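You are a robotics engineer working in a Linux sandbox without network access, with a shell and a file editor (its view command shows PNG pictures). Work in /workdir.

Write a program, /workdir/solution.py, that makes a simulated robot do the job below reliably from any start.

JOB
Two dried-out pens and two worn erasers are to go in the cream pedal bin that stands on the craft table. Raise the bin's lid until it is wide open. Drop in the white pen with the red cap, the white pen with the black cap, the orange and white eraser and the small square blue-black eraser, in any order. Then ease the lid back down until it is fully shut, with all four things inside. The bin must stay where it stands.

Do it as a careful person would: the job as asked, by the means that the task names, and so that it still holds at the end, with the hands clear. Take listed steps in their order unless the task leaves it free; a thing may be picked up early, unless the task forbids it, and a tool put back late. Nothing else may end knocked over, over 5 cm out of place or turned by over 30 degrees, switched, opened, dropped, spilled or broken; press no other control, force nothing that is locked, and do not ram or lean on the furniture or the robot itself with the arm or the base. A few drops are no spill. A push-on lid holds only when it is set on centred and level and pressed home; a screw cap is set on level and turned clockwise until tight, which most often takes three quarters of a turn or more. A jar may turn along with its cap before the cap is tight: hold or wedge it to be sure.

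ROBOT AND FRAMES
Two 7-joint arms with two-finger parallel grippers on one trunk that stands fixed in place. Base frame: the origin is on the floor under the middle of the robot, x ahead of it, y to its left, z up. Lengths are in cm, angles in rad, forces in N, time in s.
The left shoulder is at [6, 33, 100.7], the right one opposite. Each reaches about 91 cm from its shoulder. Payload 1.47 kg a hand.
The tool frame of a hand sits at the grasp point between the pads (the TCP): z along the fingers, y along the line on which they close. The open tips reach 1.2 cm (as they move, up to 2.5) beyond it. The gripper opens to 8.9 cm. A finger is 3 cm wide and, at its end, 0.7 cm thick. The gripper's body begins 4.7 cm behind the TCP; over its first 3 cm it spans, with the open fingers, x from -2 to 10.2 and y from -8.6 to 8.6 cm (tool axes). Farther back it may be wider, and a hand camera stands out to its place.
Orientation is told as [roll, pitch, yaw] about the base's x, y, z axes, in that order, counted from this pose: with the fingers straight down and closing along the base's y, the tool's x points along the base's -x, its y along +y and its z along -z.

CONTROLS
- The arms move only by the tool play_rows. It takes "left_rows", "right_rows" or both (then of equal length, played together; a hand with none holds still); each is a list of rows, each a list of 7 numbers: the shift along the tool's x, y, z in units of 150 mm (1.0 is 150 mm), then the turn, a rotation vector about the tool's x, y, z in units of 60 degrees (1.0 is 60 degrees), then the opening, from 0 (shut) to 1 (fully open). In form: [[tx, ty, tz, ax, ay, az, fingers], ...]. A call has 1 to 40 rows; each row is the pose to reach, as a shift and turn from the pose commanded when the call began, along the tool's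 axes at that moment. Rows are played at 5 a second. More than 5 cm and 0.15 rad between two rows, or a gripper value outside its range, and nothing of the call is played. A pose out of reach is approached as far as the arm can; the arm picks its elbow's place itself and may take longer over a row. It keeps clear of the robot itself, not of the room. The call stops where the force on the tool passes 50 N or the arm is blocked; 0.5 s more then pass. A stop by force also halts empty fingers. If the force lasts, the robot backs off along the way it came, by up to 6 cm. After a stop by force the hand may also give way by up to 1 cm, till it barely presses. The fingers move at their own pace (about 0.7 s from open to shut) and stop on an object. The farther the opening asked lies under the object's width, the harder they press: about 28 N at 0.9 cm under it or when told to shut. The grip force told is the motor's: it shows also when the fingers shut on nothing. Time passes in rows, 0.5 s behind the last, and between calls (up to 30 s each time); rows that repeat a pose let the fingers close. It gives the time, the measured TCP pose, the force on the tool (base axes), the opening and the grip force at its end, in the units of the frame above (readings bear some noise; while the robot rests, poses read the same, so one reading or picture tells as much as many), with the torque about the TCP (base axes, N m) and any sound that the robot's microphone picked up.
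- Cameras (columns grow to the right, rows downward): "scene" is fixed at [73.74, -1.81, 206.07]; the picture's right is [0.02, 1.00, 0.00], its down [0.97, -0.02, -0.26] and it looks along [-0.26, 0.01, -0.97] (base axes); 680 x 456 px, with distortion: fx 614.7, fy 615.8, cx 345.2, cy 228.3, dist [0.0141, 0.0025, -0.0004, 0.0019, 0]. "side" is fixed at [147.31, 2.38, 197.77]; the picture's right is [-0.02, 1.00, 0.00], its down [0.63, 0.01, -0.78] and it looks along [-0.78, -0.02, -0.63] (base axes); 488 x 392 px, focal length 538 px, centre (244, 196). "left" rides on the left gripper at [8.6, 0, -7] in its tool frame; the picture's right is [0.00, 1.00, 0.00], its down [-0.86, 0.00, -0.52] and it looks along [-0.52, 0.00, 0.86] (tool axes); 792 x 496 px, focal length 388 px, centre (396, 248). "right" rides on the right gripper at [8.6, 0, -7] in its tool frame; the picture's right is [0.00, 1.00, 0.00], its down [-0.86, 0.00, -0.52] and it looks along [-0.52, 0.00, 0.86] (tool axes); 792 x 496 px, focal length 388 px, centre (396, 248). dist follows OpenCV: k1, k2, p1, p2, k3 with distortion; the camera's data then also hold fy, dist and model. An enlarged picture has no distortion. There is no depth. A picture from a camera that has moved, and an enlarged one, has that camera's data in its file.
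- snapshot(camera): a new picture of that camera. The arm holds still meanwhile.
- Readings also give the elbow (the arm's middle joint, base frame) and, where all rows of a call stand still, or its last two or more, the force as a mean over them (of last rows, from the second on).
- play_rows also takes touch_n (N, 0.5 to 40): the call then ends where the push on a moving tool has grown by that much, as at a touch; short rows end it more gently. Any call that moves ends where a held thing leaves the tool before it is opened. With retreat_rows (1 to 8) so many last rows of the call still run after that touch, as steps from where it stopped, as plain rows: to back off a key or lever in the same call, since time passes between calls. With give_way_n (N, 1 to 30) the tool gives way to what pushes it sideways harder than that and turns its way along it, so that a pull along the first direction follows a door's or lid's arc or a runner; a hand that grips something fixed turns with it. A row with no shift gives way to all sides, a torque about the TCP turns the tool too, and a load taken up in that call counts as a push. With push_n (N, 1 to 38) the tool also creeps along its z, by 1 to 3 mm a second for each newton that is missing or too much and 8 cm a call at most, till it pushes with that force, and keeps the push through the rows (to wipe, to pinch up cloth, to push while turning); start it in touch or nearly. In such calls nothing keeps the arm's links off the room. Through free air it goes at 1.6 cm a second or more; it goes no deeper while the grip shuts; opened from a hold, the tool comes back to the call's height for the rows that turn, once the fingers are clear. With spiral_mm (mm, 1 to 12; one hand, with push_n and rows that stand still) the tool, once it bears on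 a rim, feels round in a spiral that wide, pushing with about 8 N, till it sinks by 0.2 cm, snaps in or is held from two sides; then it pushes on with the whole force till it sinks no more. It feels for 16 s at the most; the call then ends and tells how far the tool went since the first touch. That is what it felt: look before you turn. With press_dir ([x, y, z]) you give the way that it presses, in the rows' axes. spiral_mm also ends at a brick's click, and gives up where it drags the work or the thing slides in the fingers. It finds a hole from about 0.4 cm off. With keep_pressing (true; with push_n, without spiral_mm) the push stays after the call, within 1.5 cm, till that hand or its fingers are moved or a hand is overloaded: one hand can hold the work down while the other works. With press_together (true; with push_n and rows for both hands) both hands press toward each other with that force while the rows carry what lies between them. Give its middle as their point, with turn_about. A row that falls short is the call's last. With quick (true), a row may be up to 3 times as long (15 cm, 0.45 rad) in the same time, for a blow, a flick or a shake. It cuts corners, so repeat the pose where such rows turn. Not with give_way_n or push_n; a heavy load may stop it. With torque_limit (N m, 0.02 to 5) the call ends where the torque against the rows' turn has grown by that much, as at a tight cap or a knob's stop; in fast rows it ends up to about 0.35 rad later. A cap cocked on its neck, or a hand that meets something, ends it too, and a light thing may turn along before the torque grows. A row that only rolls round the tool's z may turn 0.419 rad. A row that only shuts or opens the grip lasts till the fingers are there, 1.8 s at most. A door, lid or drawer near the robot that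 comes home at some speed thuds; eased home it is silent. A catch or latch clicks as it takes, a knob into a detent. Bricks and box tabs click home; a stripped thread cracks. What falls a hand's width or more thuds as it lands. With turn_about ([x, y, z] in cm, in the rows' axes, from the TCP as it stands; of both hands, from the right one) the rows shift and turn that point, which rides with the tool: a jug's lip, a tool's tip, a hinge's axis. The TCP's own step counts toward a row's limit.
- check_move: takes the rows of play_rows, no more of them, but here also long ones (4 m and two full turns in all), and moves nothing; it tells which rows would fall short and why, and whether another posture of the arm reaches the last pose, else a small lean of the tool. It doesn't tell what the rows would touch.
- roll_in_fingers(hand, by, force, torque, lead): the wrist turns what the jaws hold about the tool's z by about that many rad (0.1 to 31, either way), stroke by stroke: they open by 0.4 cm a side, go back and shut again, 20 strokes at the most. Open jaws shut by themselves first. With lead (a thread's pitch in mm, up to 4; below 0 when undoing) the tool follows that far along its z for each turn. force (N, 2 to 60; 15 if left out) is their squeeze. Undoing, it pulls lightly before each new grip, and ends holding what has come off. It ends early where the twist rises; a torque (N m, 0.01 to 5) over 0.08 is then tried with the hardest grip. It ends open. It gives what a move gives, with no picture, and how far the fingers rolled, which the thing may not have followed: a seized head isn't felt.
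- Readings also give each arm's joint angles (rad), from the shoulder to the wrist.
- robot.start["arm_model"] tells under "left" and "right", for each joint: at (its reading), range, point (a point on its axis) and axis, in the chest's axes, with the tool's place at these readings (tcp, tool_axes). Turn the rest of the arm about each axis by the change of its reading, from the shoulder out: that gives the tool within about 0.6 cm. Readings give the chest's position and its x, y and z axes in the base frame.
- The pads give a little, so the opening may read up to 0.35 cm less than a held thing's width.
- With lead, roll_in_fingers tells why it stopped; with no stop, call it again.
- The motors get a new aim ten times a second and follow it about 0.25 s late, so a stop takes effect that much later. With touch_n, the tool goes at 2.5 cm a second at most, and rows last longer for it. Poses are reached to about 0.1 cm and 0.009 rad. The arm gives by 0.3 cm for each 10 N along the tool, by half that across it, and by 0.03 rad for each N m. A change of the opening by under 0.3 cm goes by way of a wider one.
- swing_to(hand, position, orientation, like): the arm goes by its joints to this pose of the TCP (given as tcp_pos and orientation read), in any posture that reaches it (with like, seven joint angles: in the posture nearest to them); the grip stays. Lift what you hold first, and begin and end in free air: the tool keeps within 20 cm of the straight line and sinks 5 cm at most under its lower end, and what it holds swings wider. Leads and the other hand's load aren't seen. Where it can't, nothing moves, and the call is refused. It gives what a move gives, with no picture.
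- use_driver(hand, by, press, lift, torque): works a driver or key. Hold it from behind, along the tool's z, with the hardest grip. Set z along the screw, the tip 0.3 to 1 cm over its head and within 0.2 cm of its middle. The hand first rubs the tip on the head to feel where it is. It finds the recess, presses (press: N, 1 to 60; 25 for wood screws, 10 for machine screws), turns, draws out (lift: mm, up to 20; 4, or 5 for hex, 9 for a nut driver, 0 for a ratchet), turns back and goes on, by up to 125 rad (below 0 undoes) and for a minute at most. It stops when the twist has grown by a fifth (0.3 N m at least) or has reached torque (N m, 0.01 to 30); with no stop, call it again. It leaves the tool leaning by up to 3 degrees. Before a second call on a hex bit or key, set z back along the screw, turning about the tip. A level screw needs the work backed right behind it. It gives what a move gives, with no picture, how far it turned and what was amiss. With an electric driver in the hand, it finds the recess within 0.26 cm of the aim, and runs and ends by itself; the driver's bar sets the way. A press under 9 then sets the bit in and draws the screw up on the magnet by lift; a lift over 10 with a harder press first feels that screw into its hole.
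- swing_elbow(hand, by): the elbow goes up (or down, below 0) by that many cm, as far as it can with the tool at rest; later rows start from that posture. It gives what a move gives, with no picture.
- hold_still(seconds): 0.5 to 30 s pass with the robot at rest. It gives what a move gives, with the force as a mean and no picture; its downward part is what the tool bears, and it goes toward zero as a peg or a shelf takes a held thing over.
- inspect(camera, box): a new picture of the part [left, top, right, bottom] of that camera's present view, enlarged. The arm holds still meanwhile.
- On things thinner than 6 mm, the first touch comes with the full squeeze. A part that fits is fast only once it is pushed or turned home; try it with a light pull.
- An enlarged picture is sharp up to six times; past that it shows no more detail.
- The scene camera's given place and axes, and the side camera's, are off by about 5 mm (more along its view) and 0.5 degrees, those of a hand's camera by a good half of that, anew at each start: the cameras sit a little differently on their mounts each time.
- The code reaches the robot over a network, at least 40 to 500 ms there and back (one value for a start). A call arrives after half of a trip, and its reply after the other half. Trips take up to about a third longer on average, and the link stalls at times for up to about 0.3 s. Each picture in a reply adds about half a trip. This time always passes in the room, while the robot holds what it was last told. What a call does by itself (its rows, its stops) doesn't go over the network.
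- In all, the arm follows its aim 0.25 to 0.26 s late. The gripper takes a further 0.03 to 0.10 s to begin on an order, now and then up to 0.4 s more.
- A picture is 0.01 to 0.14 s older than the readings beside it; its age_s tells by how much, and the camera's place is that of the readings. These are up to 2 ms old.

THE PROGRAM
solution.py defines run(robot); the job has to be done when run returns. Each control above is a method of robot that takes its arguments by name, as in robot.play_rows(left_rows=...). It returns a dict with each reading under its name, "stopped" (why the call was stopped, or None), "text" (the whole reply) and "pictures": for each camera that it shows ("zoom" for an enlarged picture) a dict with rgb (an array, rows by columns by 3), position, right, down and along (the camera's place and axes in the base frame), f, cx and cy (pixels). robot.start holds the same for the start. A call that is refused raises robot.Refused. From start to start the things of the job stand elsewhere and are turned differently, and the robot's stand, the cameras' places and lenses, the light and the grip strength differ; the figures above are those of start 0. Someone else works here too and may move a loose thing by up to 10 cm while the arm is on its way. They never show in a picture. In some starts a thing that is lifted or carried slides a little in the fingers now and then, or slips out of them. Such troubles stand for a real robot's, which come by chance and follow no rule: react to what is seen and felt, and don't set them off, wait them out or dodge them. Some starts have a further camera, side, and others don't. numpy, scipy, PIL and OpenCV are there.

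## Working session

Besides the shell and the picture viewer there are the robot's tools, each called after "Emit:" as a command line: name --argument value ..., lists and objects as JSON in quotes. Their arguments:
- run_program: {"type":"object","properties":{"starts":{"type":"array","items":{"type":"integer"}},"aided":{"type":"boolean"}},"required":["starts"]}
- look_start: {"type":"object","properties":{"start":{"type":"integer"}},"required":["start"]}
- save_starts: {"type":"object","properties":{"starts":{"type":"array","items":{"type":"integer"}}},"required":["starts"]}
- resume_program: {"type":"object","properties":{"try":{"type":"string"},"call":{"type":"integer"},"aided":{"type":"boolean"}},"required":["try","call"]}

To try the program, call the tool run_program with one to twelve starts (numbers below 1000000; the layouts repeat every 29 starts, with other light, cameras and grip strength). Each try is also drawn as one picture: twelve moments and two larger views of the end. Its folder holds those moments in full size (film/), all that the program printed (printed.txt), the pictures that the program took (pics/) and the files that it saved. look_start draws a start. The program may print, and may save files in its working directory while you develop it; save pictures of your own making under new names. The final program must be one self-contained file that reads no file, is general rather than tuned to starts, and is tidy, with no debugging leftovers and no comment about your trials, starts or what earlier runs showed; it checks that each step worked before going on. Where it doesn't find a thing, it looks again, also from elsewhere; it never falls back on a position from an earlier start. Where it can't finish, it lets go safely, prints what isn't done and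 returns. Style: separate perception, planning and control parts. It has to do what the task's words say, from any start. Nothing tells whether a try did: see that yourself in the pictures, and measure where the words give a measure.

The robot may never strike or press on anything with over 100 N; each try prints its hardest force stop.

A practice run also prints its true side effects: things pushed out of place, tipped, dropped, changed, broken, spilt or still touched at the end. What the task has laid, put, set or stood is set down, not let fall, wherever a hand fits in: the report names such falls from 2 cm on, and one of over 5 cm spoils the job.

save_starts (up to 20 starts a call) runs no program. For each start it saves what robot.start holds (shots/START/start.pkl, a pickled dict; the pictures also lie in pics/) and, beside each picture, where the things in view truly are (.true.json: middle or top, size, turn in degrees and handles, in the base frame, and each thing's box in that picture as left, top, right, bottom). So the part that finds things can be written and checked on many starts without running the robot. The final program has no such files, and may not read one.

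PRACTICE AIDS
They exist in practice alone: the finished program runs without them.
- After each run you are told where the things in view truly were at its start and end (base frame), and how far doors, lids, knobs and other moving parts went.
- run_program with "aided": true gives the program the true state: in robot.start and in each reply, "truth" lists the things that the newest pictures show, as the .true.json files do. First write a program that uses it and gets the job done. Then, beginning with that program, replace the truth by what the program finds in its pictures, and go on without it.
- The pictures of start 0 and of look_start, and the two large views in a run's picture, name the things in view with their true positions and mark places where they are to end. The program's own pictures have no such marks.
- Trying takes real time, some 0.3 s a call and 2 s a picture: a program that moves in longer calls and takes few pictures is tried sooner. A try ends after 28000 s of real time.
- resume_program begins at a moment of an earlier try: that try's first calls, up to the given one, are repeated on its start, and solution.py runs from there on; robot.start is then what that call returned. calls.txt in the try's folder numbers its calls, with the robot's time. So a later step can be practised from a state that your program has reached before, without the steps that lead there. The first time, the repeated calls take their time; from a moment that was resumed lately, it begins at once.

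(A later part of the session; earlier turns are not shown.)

View /workdir/view/verify_069.png

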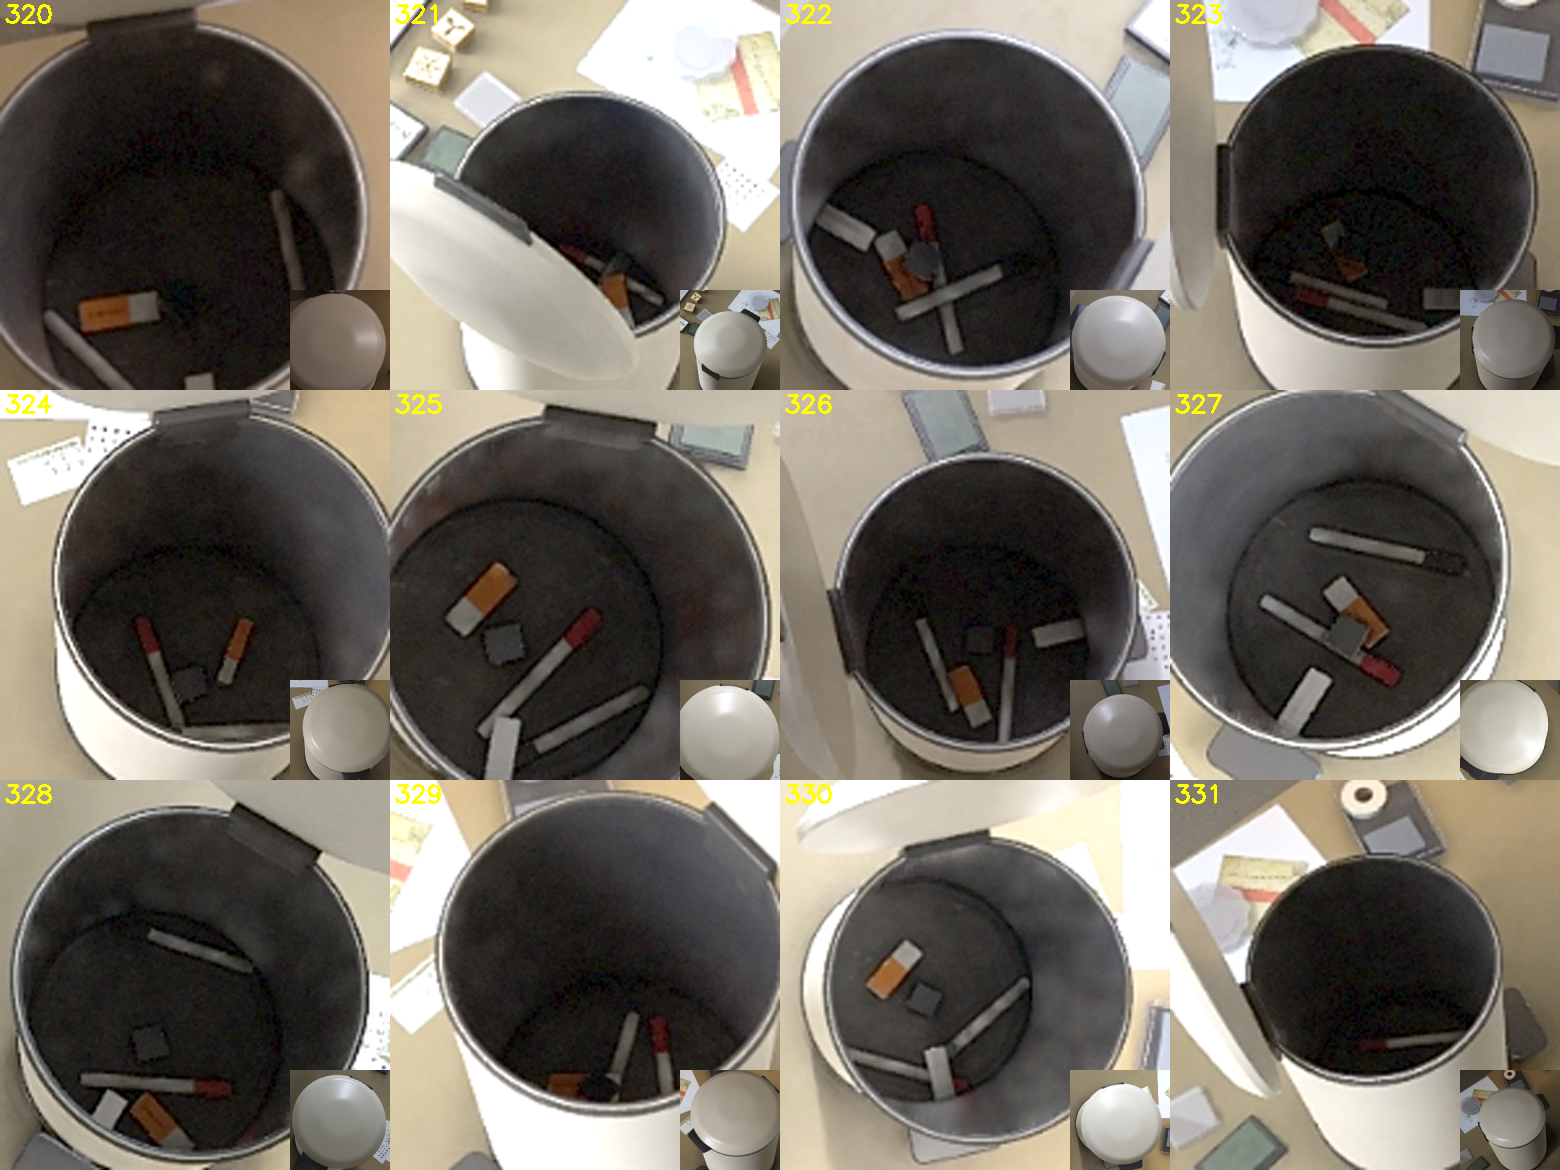

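```bash
cd /workdir && cat dev/verify.py && ls tries 2>/dev/null | tail -15; ls
```

```text
"""verify.py RUN : crop of the bin's floor in the last scene picture with the lid open, and of the last picture."""
import sys,glob,json,re,numpy as np,cv2
run=sys.argv[1]
tiles=[]
for d in sorted(glob.glob(f'runs/{run}_start*'),key=lambda s:int(s.split('start')[-1])):
    ps=sorted(glob.glob(d+'/pics/*_scene.png'))
    a,b=cv2.imread(ps[-2]),cv2.imread(ps[-1]); j=json.load(open(ps[-2][:-4]+'.json'))
    # bin's mouth: where the last picture is much lighter than the one before
    ch=cv2.GaussianBlur((np.log(b.astype(np.float32)+4)-np.log(a.astype(np.float32)+4)).mean(-1),(0,0),25)
    y,x=np.unravel_index(ch.argmax(),ch.shape)
    r=75
    pad=lambda im:cv2.copyMakeBorder(im,r,r,r,r,cv2.BORDER_CONSTANT)[y:y+2*r,x:x+2*r]
    t=(np.clip(pad(a)/255.*1.6,0,1)**0.6*255).astype(np.uint8)
    t=cv2.resize(t,(390,390),interpolation=cv2.INTER_CUBIC)
    t[-100:,-100:]=cv2.resize(pad(b),(100,100),interpolation=cv2.INTER_AREA)
    cv2.putText(t,d.split('start')[-1],(4,22),0,0.8,(0,255,255),2)
    tiles.append(t)
while len(tiles)%4: tiles.append(0*tiles[0])
cv2.imwrite(f'view/verify_{run}.png',np.vstack([np.hstack(tiles[i:i+4]) for i in range(0,len(tiles),4)]))
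dev
mk.sh
mont.py
pics
runs
shots
solution.py
src
start0
tab.py
view
```

Emit:
run_program --starts '[332,333,334,335,336,337,338,339,340,341,342,343]'

```text
start 332: the program ran to its end; ended at 403 s after 150 calls; force stops 0; side effects: none; picture: runs/070_start332/film.png
truly, at the start (base frame, cm): pedal bin lid middle [49.8, -0.9, 112.3], turned to -0.0 degrees (shut 0.0, open 94.0); eraser middle [43.7, 31.2, 76.6], turned -63.0 degrees; pedal bin middle [49.8, -1.0, 93.2], turned -173.0 degrees; navy eraser block middle [35.5, -36.4, 76.6], turned 89.0 degrees; black fine liner middle [32.1, -24.7, 76.6], turned 0.0 degrees; red fine liner middle [31.0, 26.4, 76.6], turned 0.0 degrees
truly, at the end (base frame, cm): pedal bin lid middle [49.8, -0.9, 112.3], turned to -0.0 degrees (shut 0.0, open 94.0); eraser middle [49.3, -2.9, 79.5], turned -4.0 degrees; pedal bin middle [49.8, -1.0, 93.2], turned -173.0 degrees; navy eraser block middle [49.9, 1.4, 79.9], turned -171.0 degrees; black fine liner middle [54.4, -3.9, 79.7], turned -41.0 degrees; red fine liner middle [54.2, 0.2, 79.0], turned -118.0 degrees
truly, parts that move: pedal bin lid turns from 0 (shut) to 94 (open) degrees: -0 at the start, -0 to 94 on the way, -0 at the end; pedal turns from 0 (shut) to 6 (open) degrees: -0 at the start, -0 to -0 on the way, -0 at the end; heat tool switch slides from 0 (shut) to 8 (open) mm: 0 at the start, 0 to 0 on the way, 0 at the end; stamp cleaner pump slides from 0 (shut) to 6 (open) mm: -0 at the start, -0 to -0 on the way, -0 at the end; stamping platform lid turns from 0 (shut) to 115 (open) degrees: -0.2 at the start, -0.2 to -0.2 on the way, -0.2 at the end
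Done: all four things are in the bin and its lid is shut.

start 333: the program ran to its end; ended at 462 s after 174 calls; force stops 0; side effects: none; picture: runs/070_start333/film.png
truly, at the start (base frame, cm): pedal bin lid middle [59.2, -6.4, 112.3], turned to -0.0 degrees (shut 0.0, open 94.0); eraser middle [40.4, 21.8, 76.6], turned 9.0 degrees; pedal bin middle [59.1, -6.4, 93.2], turned 95.0 degrees; navy eraser block middle [60.2, -31.8, 76.6], turned 90.0 degrees; black fine liner middle [42.1, -19.7, 76.6], turned 0.0 degrees; red fine liner middle [41.0, 31.4, 76.6], turned 0.0 degrees
truly, at the end (base frame, cm): pedal bin lid middle [59.2, -6.4, 112.3], turned to -0.0 degrees (shut 0.0, open 94.0); eraser middle [64.2, -6.3, 79.0], turned -14.0 degrees; pedal bin middle [59.1, -6.4, 93.2], turned 95.0 degrees; black fine liner middle [50.2, -6.0, 79.0], turned 175.0 degrees; red fine liner middle [66.2, -11.2, 79.0], turned -30.0 degrees
truly, parts that move: pedal bin lid turns from 0 (shut) to 94 (open) degrees: -0 at the start, -0 to 94 on the way, -0 at the end; pedal turns from 0 (shut) to 6 (open) degrees: -0 at the start, -0 to -0 on the way, -0 at the end; stamping platform lid turns from 0 (shut) to 115 (open) degrees: -0.2 at the start, -0.2 to -0.2 on the way, -0.2 at the end; heat tool switch slides from 0 (shut) to 8 (open) mm: 0 at the start, 0 to 0 on the way, 0 at the end; stamp cleaner pump slides from 0 (shut) to 6 (open) mm: -0 at the start, -0 to -0 on the way, -0 at the end; seal press lever turns from 24 (shut) to 0 (open) degrees: 24 at the start, 24 to 24 on the way, 24 at the end; tag punch lever turns from 24 (shut) to 0 (open) degrees: 24 at the start, 24 to 24 on the way, 24 at the end
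Done: all four things are in the bin and its lid is shut.

start 334: the program ran to its end; ended at 490 s after 162 calls; force stops 0; side effects: none; picture: runs/070_start334/film.png
truly, at the start (base frame, cm): pedal bin lid middle [58.8, 2.4, 112.3], turned to -0.0 degrees (shut 0.0, open 94.0); eraser middle [40.7, 22.2, 76.6], turned -1.0 degrees; pedal bin middle [58.7, 2.4, 93.2], turned 83.0 degrees; navy eraser block middle [51.0, -23.7, 76.6], turned 94.0 degrees; black fine liner middle [42.1, -19.7, 76.6], turned 0.0 degrees; red fine liner middle [41.0, 31.4, 76.6], turned 0.0 degrees
truly, at the end (base frame, cm): pedal bin lid middle [58.8, 2.4, 112.3], turned to -0.0 degrees (shut 0.0, open 94.0); eraser middle [56.5, 2.2, 79.0], turned 142.0 degrees; pedal bin middle [58.7, 2.4, 93.2], turned 83.0 degrees; navy eraser block middle [60.3, 3.0, 79.0], turned 115.0 degrees; black fine liner middle [67.5, 3.1, 79.0], turned -178.0 degrees; red fine liner middle [53.6, -2.5, 79.0], turned 30.0 degrees
truly, parts that move: pedal bin lid turns from 0 (shut) to 94 (open) degrees: -0 at the start, -0 to 94 on the way, -0 at the end; pedal turns from 0 (shut) to 6 (open) degrees: -0 at the start, -0 to -0 on the way, -0 at the end; stamp cleaner pump slides from 0 (shut) to 6 (open) mm: -0 at the start, -0 to -0 on the way, -0 at the end; seal press lever turns from 24 (shut) to 0 (open) degrees: 24 at the start, 24 to 24 on the way, 24 at the end; stamping platform lid turns from 0 (shut) to 115 (open) degrees: -0.2 at the start, -0.2 to -0.2 on the way, -0.2 at the end
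Done: all four things are in the bin and its lid is shut.

start 335: the program ran to its end; ended at 423 s after 149 calls; force stops 0; side effects: none; picture: runs/070_start335/film.png
truly, at the start (base frame, cm): pedal bin lid middle [64.9, -5.0, 112.3], turned to -0.0 degrees (shut 0.0, open 94.0); eraser middle [46.6, 8.8, 76.6], turned 153.0 degrees; pedal bin middle [65.0, -5.0, 93.2], turned -90.0 degrees; navy eraser block middle [45.0, -13.6, 76.6], turned -72.0 degrees; black fine liner middle [47.1, -24.7, 76.6], turned 0.0 degrees; red fine liner middle [46.0, 26.4, 76.6], turned 0.0 degrees
truly, at the end (base frame, cm): pedal bin lid middle [64.9, -5.0, 112.3], turned to -0.0 degrees (shut 0.0, open 94.0); eraser middle [64.1, -4.7, 79.7], turned 179.0 degrees; pedal bin middle [65.0, -5.0, 93.2], turned -90.0 degrees; navy eraser block middle [63.5, -4.8, 80.8], turned 25.0 degrees; black fine liner middle [66.7, 1.1, 79.9], turned -112.0 degrees
truly, parts that move: pedal bin lid turns from 0 (shut) to 94 (open) degrees: -0 at the start, -0 to 94 on the way, -0 at the end; pedal turns from 0 (shut) to 6 (open) degrees: -0 at the start, -0 to -0 on the way, -0 at the end; heat tool switch slides from 0 (shut) to 8 (open) mm: 0 at the start, 0 to 0 on the way, 0 at the end
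Done: all four things are in the bin and its lid is shut.

start 336: the program ran to its end; ended at 378 s after 136 calls; force stops 0; side effects: none; picture: runs/070_start336/film.png
truly, at the start (base frame, cm): pedal bin lid middle [59.9, -30.0, 112.3], turned to -0.0 degrees (shut 0.0, open 94.0); eraser middle [63.5, -13.4, 76.6], turned 17.0 degrees; pedal bin middle [60.0, -30.0, 93.2], turned -90.0 degrees; navy eraser block middle [47.1, -51.5, 76.6], turned 123.0 degrees; black fine liner middle [42.1, -49.7, 76.6], turned 0.0 degrees; red fine liner middle [41.0, 1.4, 76.6], turned 0.0 degrees; pedal middle [45.0, -30.0, 79.9], turned to -0.0 degrees (shut 0.0, open 6.0)
truly, at the end (base frame, cm): pedal bin lid middle [59.9, -30.0, 112.3], turned to -0.0 degrees (shut 0.0, open 94.0); eraser middle [59.0, -28.2, 79.0], turned -110.0 degrees; pedal bin middle [60.0, -30.0, 93.2], turned -90.0 degrees; navy eraser block middle [54.3, -29.1, 79.0], turned -21.0 degrees; black fine liner middle [67.4, -28.2, 79.0], turned 27.0 degrees; red fine liner middle [61.3, -32.5, 79.0], turned -43.0 degrees
truly, parts that move: pedal bin lid turns from 0 (shut) to 94 (open) degrees: -0 at the start, -0 to 94 on the way, -0 at the end; pedal turns from 0 (shut) to 6 (open) degrees: -0 at the start, -0 to -0 on the way, -0 at the end; heat tool switch slides from 0 (shut) to 8 (open) mm: 0 at the start, 0 to 0 on the way, 0 at the end; stamp cleaner pump slides from 0 (shut) to 6 (open) mm: -0 at the start, -0 to -0 on the way, -0 at the end
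Done: all four things are in the bin and its lid is shut.

start 337: the program ran to its end; ended at 472 s after 165 calls; force stops 0; side effects: none; picture: runs/070_start337/film.png
truly, at the start (base frame, cm): pedal bin lid middle [48.4, -0.9, 112.3], turned to -0.0 degrees (shut 0.0, open 94.0); eraser middle [47.6, 40.0, 76.6], turned -116.0 degrees; pedal bin middle [48.4, -0.8, 93.2], turned -8.0 degrees; navy eraser block middle [41.8, -42.5, 76.6], turned 84.0 degrees; black fine liner middle [37.1, -24.7, 76.6], turned 0.0 degrees; red fine liner middle [36.0, 26.4, 76.6], turned 0.0 degrees
truly, at the end (base frame, cm): pedal bin lid middle [48.4, -0.9, 112.3], turned to -0.0 degrees (shut 0.0, open 94.0); eraser middle [48.6, -1.7, 79.6], turned -119.0 degrees; pedal bin middle [48.4, -0.8, 93.2], turned -8.0 degrees; navy eraser block middle [48.1, -2.0, 80.9], turned 73.0 degrees; black fine liner middle [55.2, 0.7, 79.0], turned 22.0 degrees; red fine liner middle [47.1, -4.1, 79.0], turned 51.0 degrees
truly, parts that move: pedal bin lid turns from 0 (shut) to 94 (open) degrees: -0 at the start, -0 to 94 on the way, -0 at the end; pedal turns from 0 (shut) to 6 (open) degrees: -0 at the start, -0 to -0 on the way, -0 at the end; stamping platform lid turns from 0 (shut) to 115 (open) degrees: -0.2 at the start, -0.2 to -0.2 on the way, -0.2 at the end; heat tool switch slides from 0 (shut) to 8 (open) mm: 0 at the start, 0 to 0 on the way, 0 at the end; stamp cleaner pump slides from 0 (shut) to 6 (open) mm: -0 at the start, -0 to -0 on the way, -0 at the end
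Done: all four things are in the bin and its lid is shut.

start 338: the program ran to its end; ended at 522 s after 173 calls; force stops 0; side effects: none; picture: runs/070_start338/film.png
truly, at the start (base frame, cm): pedal bin lid middle [58.3, 7.2, 112.3], turned to -0.0 degrees (shut 0.0, open 94.0); eraser middle [67.9, 23.6, 76.6], turned 175.0 degrees; pedal bin middle [58.3, 7.1, 93.2], turned 178.0 degrees; navy eraser block middle [65.8, -30.3, 76.6], turned 62.0 degrees; black fine liner middle [57.1, -14.7, 76.6], turned 0.0 degrees; red fine liner middle [56.0, 36.4, 76.6], turned 0.0 degrees
truly, at the end (base frame, cm): pedal bin lid middle [58.3, 7.2, 112.3], turned to -0.0 degrees (shut 0.0, open 94.0); eraser middle [60.5, 7.0, 79.0], turned -124.0 degrees; pedal bin middle [58.3, 7.1, 93.2], turned 178.0 degrees; navy eraser block middle [51.1, 14.1, 79.8], turned 83.0 degrees
truly, parts that move: pedal bin lid turns from 0 (shut) to 94 (open) degrees: -0 at the start, -0 to 94 on the way, -0 at the end; pedal turns from 0 (shut) to 6 (open) degrees: -0 at the start, -0 to -0 on the way, -0 at the end; heat tool switch slides from 0 (shut) to 8 (open) mm: 0 at the start, 0 to 0 on the way, 0 at the end; stamp cleaner pump slides from 0 (shut) to 6 (open) mm: -0 at the start, -0 to -0 on the way, -0 at the end; seal press lever turns from 24 (shut) to 0 (open) degrees: 24 at the start, 24 to 24 on the way, 24 at the end
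The blue-black eraser has slipped out of the fingers.
Done: all four things are in the bin and its lid is shut.

start 339: the program ran to its end; ended at 504 s after 174 calls; force stops 0; side effects: none; picture: runs/070_start339/film.png
truly, at the start (base frame, cm): pedal bin lid middle [62.1, 10.1, 112.3], turned to -0.0 degrees (shut 0.0, open 94.0); eraser middle [41.5, 20.5, 76.6], turned -135.0 degrees; pedal bin middle [62.0, 10.1, 93.2], turned 105.0 degrees; navy eraser block middle [46.2, -24.2, 76.6], turned 108.0 degrees; black fine liner middle [47.1, -14.7, 76.6], turned 0.0 degrees; red fine liner middle [46.0, 36.4, 76.6], turned 0.0 degrees
truly, at the end (base frame, cm): pedal bin lid middle [62.1, 10.1, 112.3], turned to -0.0 degrees (shut 0.0, open 94.0); eraser middle [59.0, 12.6, 79.5], turned -5.0 degrees; pedal bin middle [62.0, 10.1, 93.2], turned 105.0 degrees
truly, parts that move: pedal bin lid turns from 0 (shut) to 94 (open) degrees: -0 at the start, -0 to 94 on the way, -0 at the end; pedal turns from 0 (shut) to 6 (open) degrees: -0 at the start, -0 to -0 on the way, -0 at the end; heat tool switch slides from 0 (shut) to 8 (open) mm: 0 at the start, 0 to 0 on the way, 0 at the end; stamp cleaner pump slides from 0 (shut) to 6 (open) mm: -0 at the start, -0 to -0 on the way, -0 at the end; stamping platform lid turns from 0 (shut) to 115 (open) degrees: -0.2 at the start, -0.2 to -0.2 on the way, -0.2 at the end
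Done: all four things are in the bin and its lid is shut.

start 340: the program ran to its end; ended at 406 s after 145 calls; force stops 0; side effects: none; picture: runs/070_start340/film.png
truly, at the start (base frame, cm): pedal bin lid middle [52.9, 5.8, 112.3], turned to -0.0 degrees (shut 0.0, open 94.0); eraser middle [45.8, 41.6, 76.6], turned 58.0 degrees; pedal bin middle [52.9, 5.7, 93.2], turned -173.0 degrees; navy eraser block middle [43.7, -23.3, 76.6], turned 13.0 degrees; black fine liner middle [37.1, -19.7, 76.6], turned 0.0 degrees; red fine liner middle [36.0, 31.4, 76.6], turned 0.0 degrees
truly, at the end (base frame, cm): pedal bin lid middle [52.9, 5.8, 112.3], turned to -0.0 degrees (shut 0.0, open 94.0); eraser middle [52.8, 4.0, 79.0], turned 179.0 degrees; pedal bin middle [52.9, 5.7, 93.2], turned -173.0 degrees; navy eraser block middle [60.8, 11.1, 79.7], turned -65.0 degrees; black fine liner middle [46.6, 8.9, 79.0], turned -14.0 degrees; red fine liner middle [55.8, 13.4, 79.0], turned 78.0 degrees
truly, parts that move: pedal bin lid turns from 0 (shut) to 94 (open) degrees: -0 at the start, -0 to 94 on the way, -0 at the end; pedal turns from 0 (shut) to 6 (open) degrees: -0 at the start, -0 to -0 on the way, -0 at the end; heat tool switch slides from 0 (shut) to 8 (open) mm: 0 at the start, 0 to 0 on the way, 0 at the end; stamp cleaner pump slides from 0 (shut) to 6 (open) mm: -0 at the start, -0 to -0 on the way, -0 at the end; stamping platform lid turns from 0 (shut) to 115 (open) degrees: -0.2 at the start, -0.2 to -0.2 on the way, -0.2 at the end
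Done: all four things are in the bin and its lid is shut.

start 341: the program ran to its end; ended at 464 s after 143 calls; force stops 0; side effects: none; picture: runs/070_start341/film.png
truly, at the start (base frame, cm): pedal bin lid middle [43.6, 4.9, 112.3], turned to -0.0 degrees (shut 0.0, open 94.0); eraser middle [43.7, 28.8, 76.6], turned -151.0 degrees; pedal bin middle [43.6, 4.8, 93.2], turned 178.0 degrees; navy eraser block middle [49.7, -33.6, 76.6], turned -78.0 degrees; black fine liner middle [37.1, -19.7, 76.6], turned 0.0 degrees; red fine liner middle [36.0, 31.4, 76.6], turned 0.0 degrees
truly, at the end (base frame, cm): pedal bin lid middle [43.6, 4.9, 112.3], turned to -0.0 degrees (shut 0.0, open 94.0); eraser middle [45.3, 9.4, 79.0], turned 83.0 degrees; pedal bin middle [43.6, 4.8, 93.2], turned 178.0 degrees; navy eraser block middle [43.8, 5.2, 79.6], turned 138.0 degrees; black fine liner middle [40.1, -2.8, 79.1], turned -116.0 degrees; red fine liner middle [51.3, 4.1, 79.0], turned 179.0 degrees
truly, parts that move: pedal bin lid turns from 0 (shut) to 94 (open) degrees: -0 at the start, -0 to 94 on the way, -0 at the end; pedal turns from 0 (shut) to 6 (open) degrees: -0 at the start, -0 to -0 on the way, -0 at the end; heat tool switch slides from 0 (shut) to 8 (open) mm: 0 at the start, 0 to 0 on the way, 0 at the end; stamp cleaner pump slides from 0 (shut) to 6 (open) mm: -0 at the start, -0 to -0 on the way, -0 at the end; seal press lever turns from 24 (shut) to 0 (open) degrees: 24 at the start, 24 to 24 on the way, 24 at the end; tag punch lever turns from 24 (shut) to 0 (open) degrees: 24 at the start, 24 to 24 on the way, 24 at the end
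Done: all four things are in the bin and its lid is shut.

start 342: the program ran to its end; ended at 416 s after 143 calls; force stops 0; side effects: none; picture: runs/070_start342/film.png
truly, at the start (base frame, cm): pedal bin lid middle [52.9, -1.3, 112.3], turned to -0.0 degrees (shut 0.0, open 94.0); eraser middle [46.9, 16.5, 76.6], turned 110.0 degrees; pedal bin middle [52.9, -1.2, 93.2], turned -2.0 degrees; navy eraser block middle [36.7, -37.0, 76.6], turned -71.0 degrees; black fine liner middle [37.1, -24.7, 76.6], turned 0.0 degrees; red fine liner middle [36.0, 26.4, 76.6], turned 0.0 degrees
truly, at the end (base frame, cm): pedal bin lid middle [52.9, -1.3, 112.3], turned to -0.0 degrees (shut 0.0, open 94.0); eraser middle [56.2, -3.5, 79.0], turned -16.0 degrees; pedal bin middle [52.9, -1.2, 93.2], turned -2.0 degrees; navy eraser block middle [50.2, 1.2, 79.7], turned -93.0 degrees
truly, parts that move: pedal bin lid turns from 0 (shut) to 94 (open) degrees: -0 at the start, -0 to 94 on the way, -0 at the end; pedal turns from 0 (shut) to 6 (open) degrees: -0 at the start, -0 to -0 on the way, -0 at the end; stamping platform lid turns from 0 (shut) to 115 (open) degrees: -0.2 at the start, -0.2 to -0.2 on the way, -0.2 at the end; heat tool switch slides from 0 (shut) to 8 (open) mm: 0 at the start, 0 to 0 on the way, 0 at the end; stamp cleaner pump slides from 0 (shut) to 6 (open) mm: -0 at the start, -0 to -0 on the way, -0 at the end
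Done: all four things are in the bin and its lid is shut.

start 343: the program ran to its end; ended at 414 s after 148 calls; force stops 0; side effects: none; picture: runs/070_start343/film.png
truly, at the start (base frame, cm): pedal bin lid middle [45.8, 5.9, 112.3], turned to -0.0 degrees (shut 0.0, open 94.0); eraser middle [45.4, 42.7, 76.6], turned 13.0 degrees; pedal bin middle [45.8, 5.8, 93.2], turned -161.0 degrees; navy eraser block middle [45.5, -35.2, 76.6], turned -143.0 degrees; black fine liner middle [37.1, -19.7, 76.6], turned 0.0 degrees; red fine liner middle [36.0, 31.4, 76.6], turned 0.0 degrees
truly, at the end (base frame, cm): pedal bin lid middle [45.8, 5.9, 112.3], turned to -0.0 degrees (shut 0.0, open 94.0); eraser middle [48.1, 3.4, 79.7], turned 113.0 degrees; pedal bin middle [45.8, 5.8, 93.2], turned -161.0 degrees; navy eraser block middle [45.9, 9.8, 79.0], turned -154.0 degrees; black fine liner middle [46.4, 4.7, 79.0], turned 115.0 degrees; red fine liner middle [44.4, -0.8, 79.0], turned 79.0 degrees
truly, parts that move: pedal bin lid turns from 0 (shut) to 94 (open) degrees: -0 at the start, -0 to 94 on the way, -0 at the end; pedal turns from 0 (shut) to 6 (open) degrees: -0 at the start, -0 to -0 on the way, -0 at the end; stamping platform lid turns from 0 (shut) to 115 (open) degrees: -0.2 at the start, -0.2 to -0.2 on the way, -0.2 at the end; heat tool switch slides from 0 (shut) to 8 (open) mm: 0 at the start, 0 to 0 on the way, 0 at the end; stamp cleaner pump slides from 0 (shut) to 6 (open) mm: -0 at the start, -0 to -0 on the way, -0 at the end; seal press lever turns from 24 (shut) to 0 (open) degrees: 24 at the start, 24 to 24 on the way, 24 at the end
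Done: all four things are in the bin and its lid is shut.
```

```bash
cd /workdir && python dev/verify.py 070 && grep -il "thud" runs/070_start*/calls.txt; grep -c "" runs/070_start338/calls.txt; cat runs/070_start338/printed.txt
```

```text
173
The blue-black eraser has slipped out of the fingers.
Done: all four things are in the bin and its lid is shut.
```

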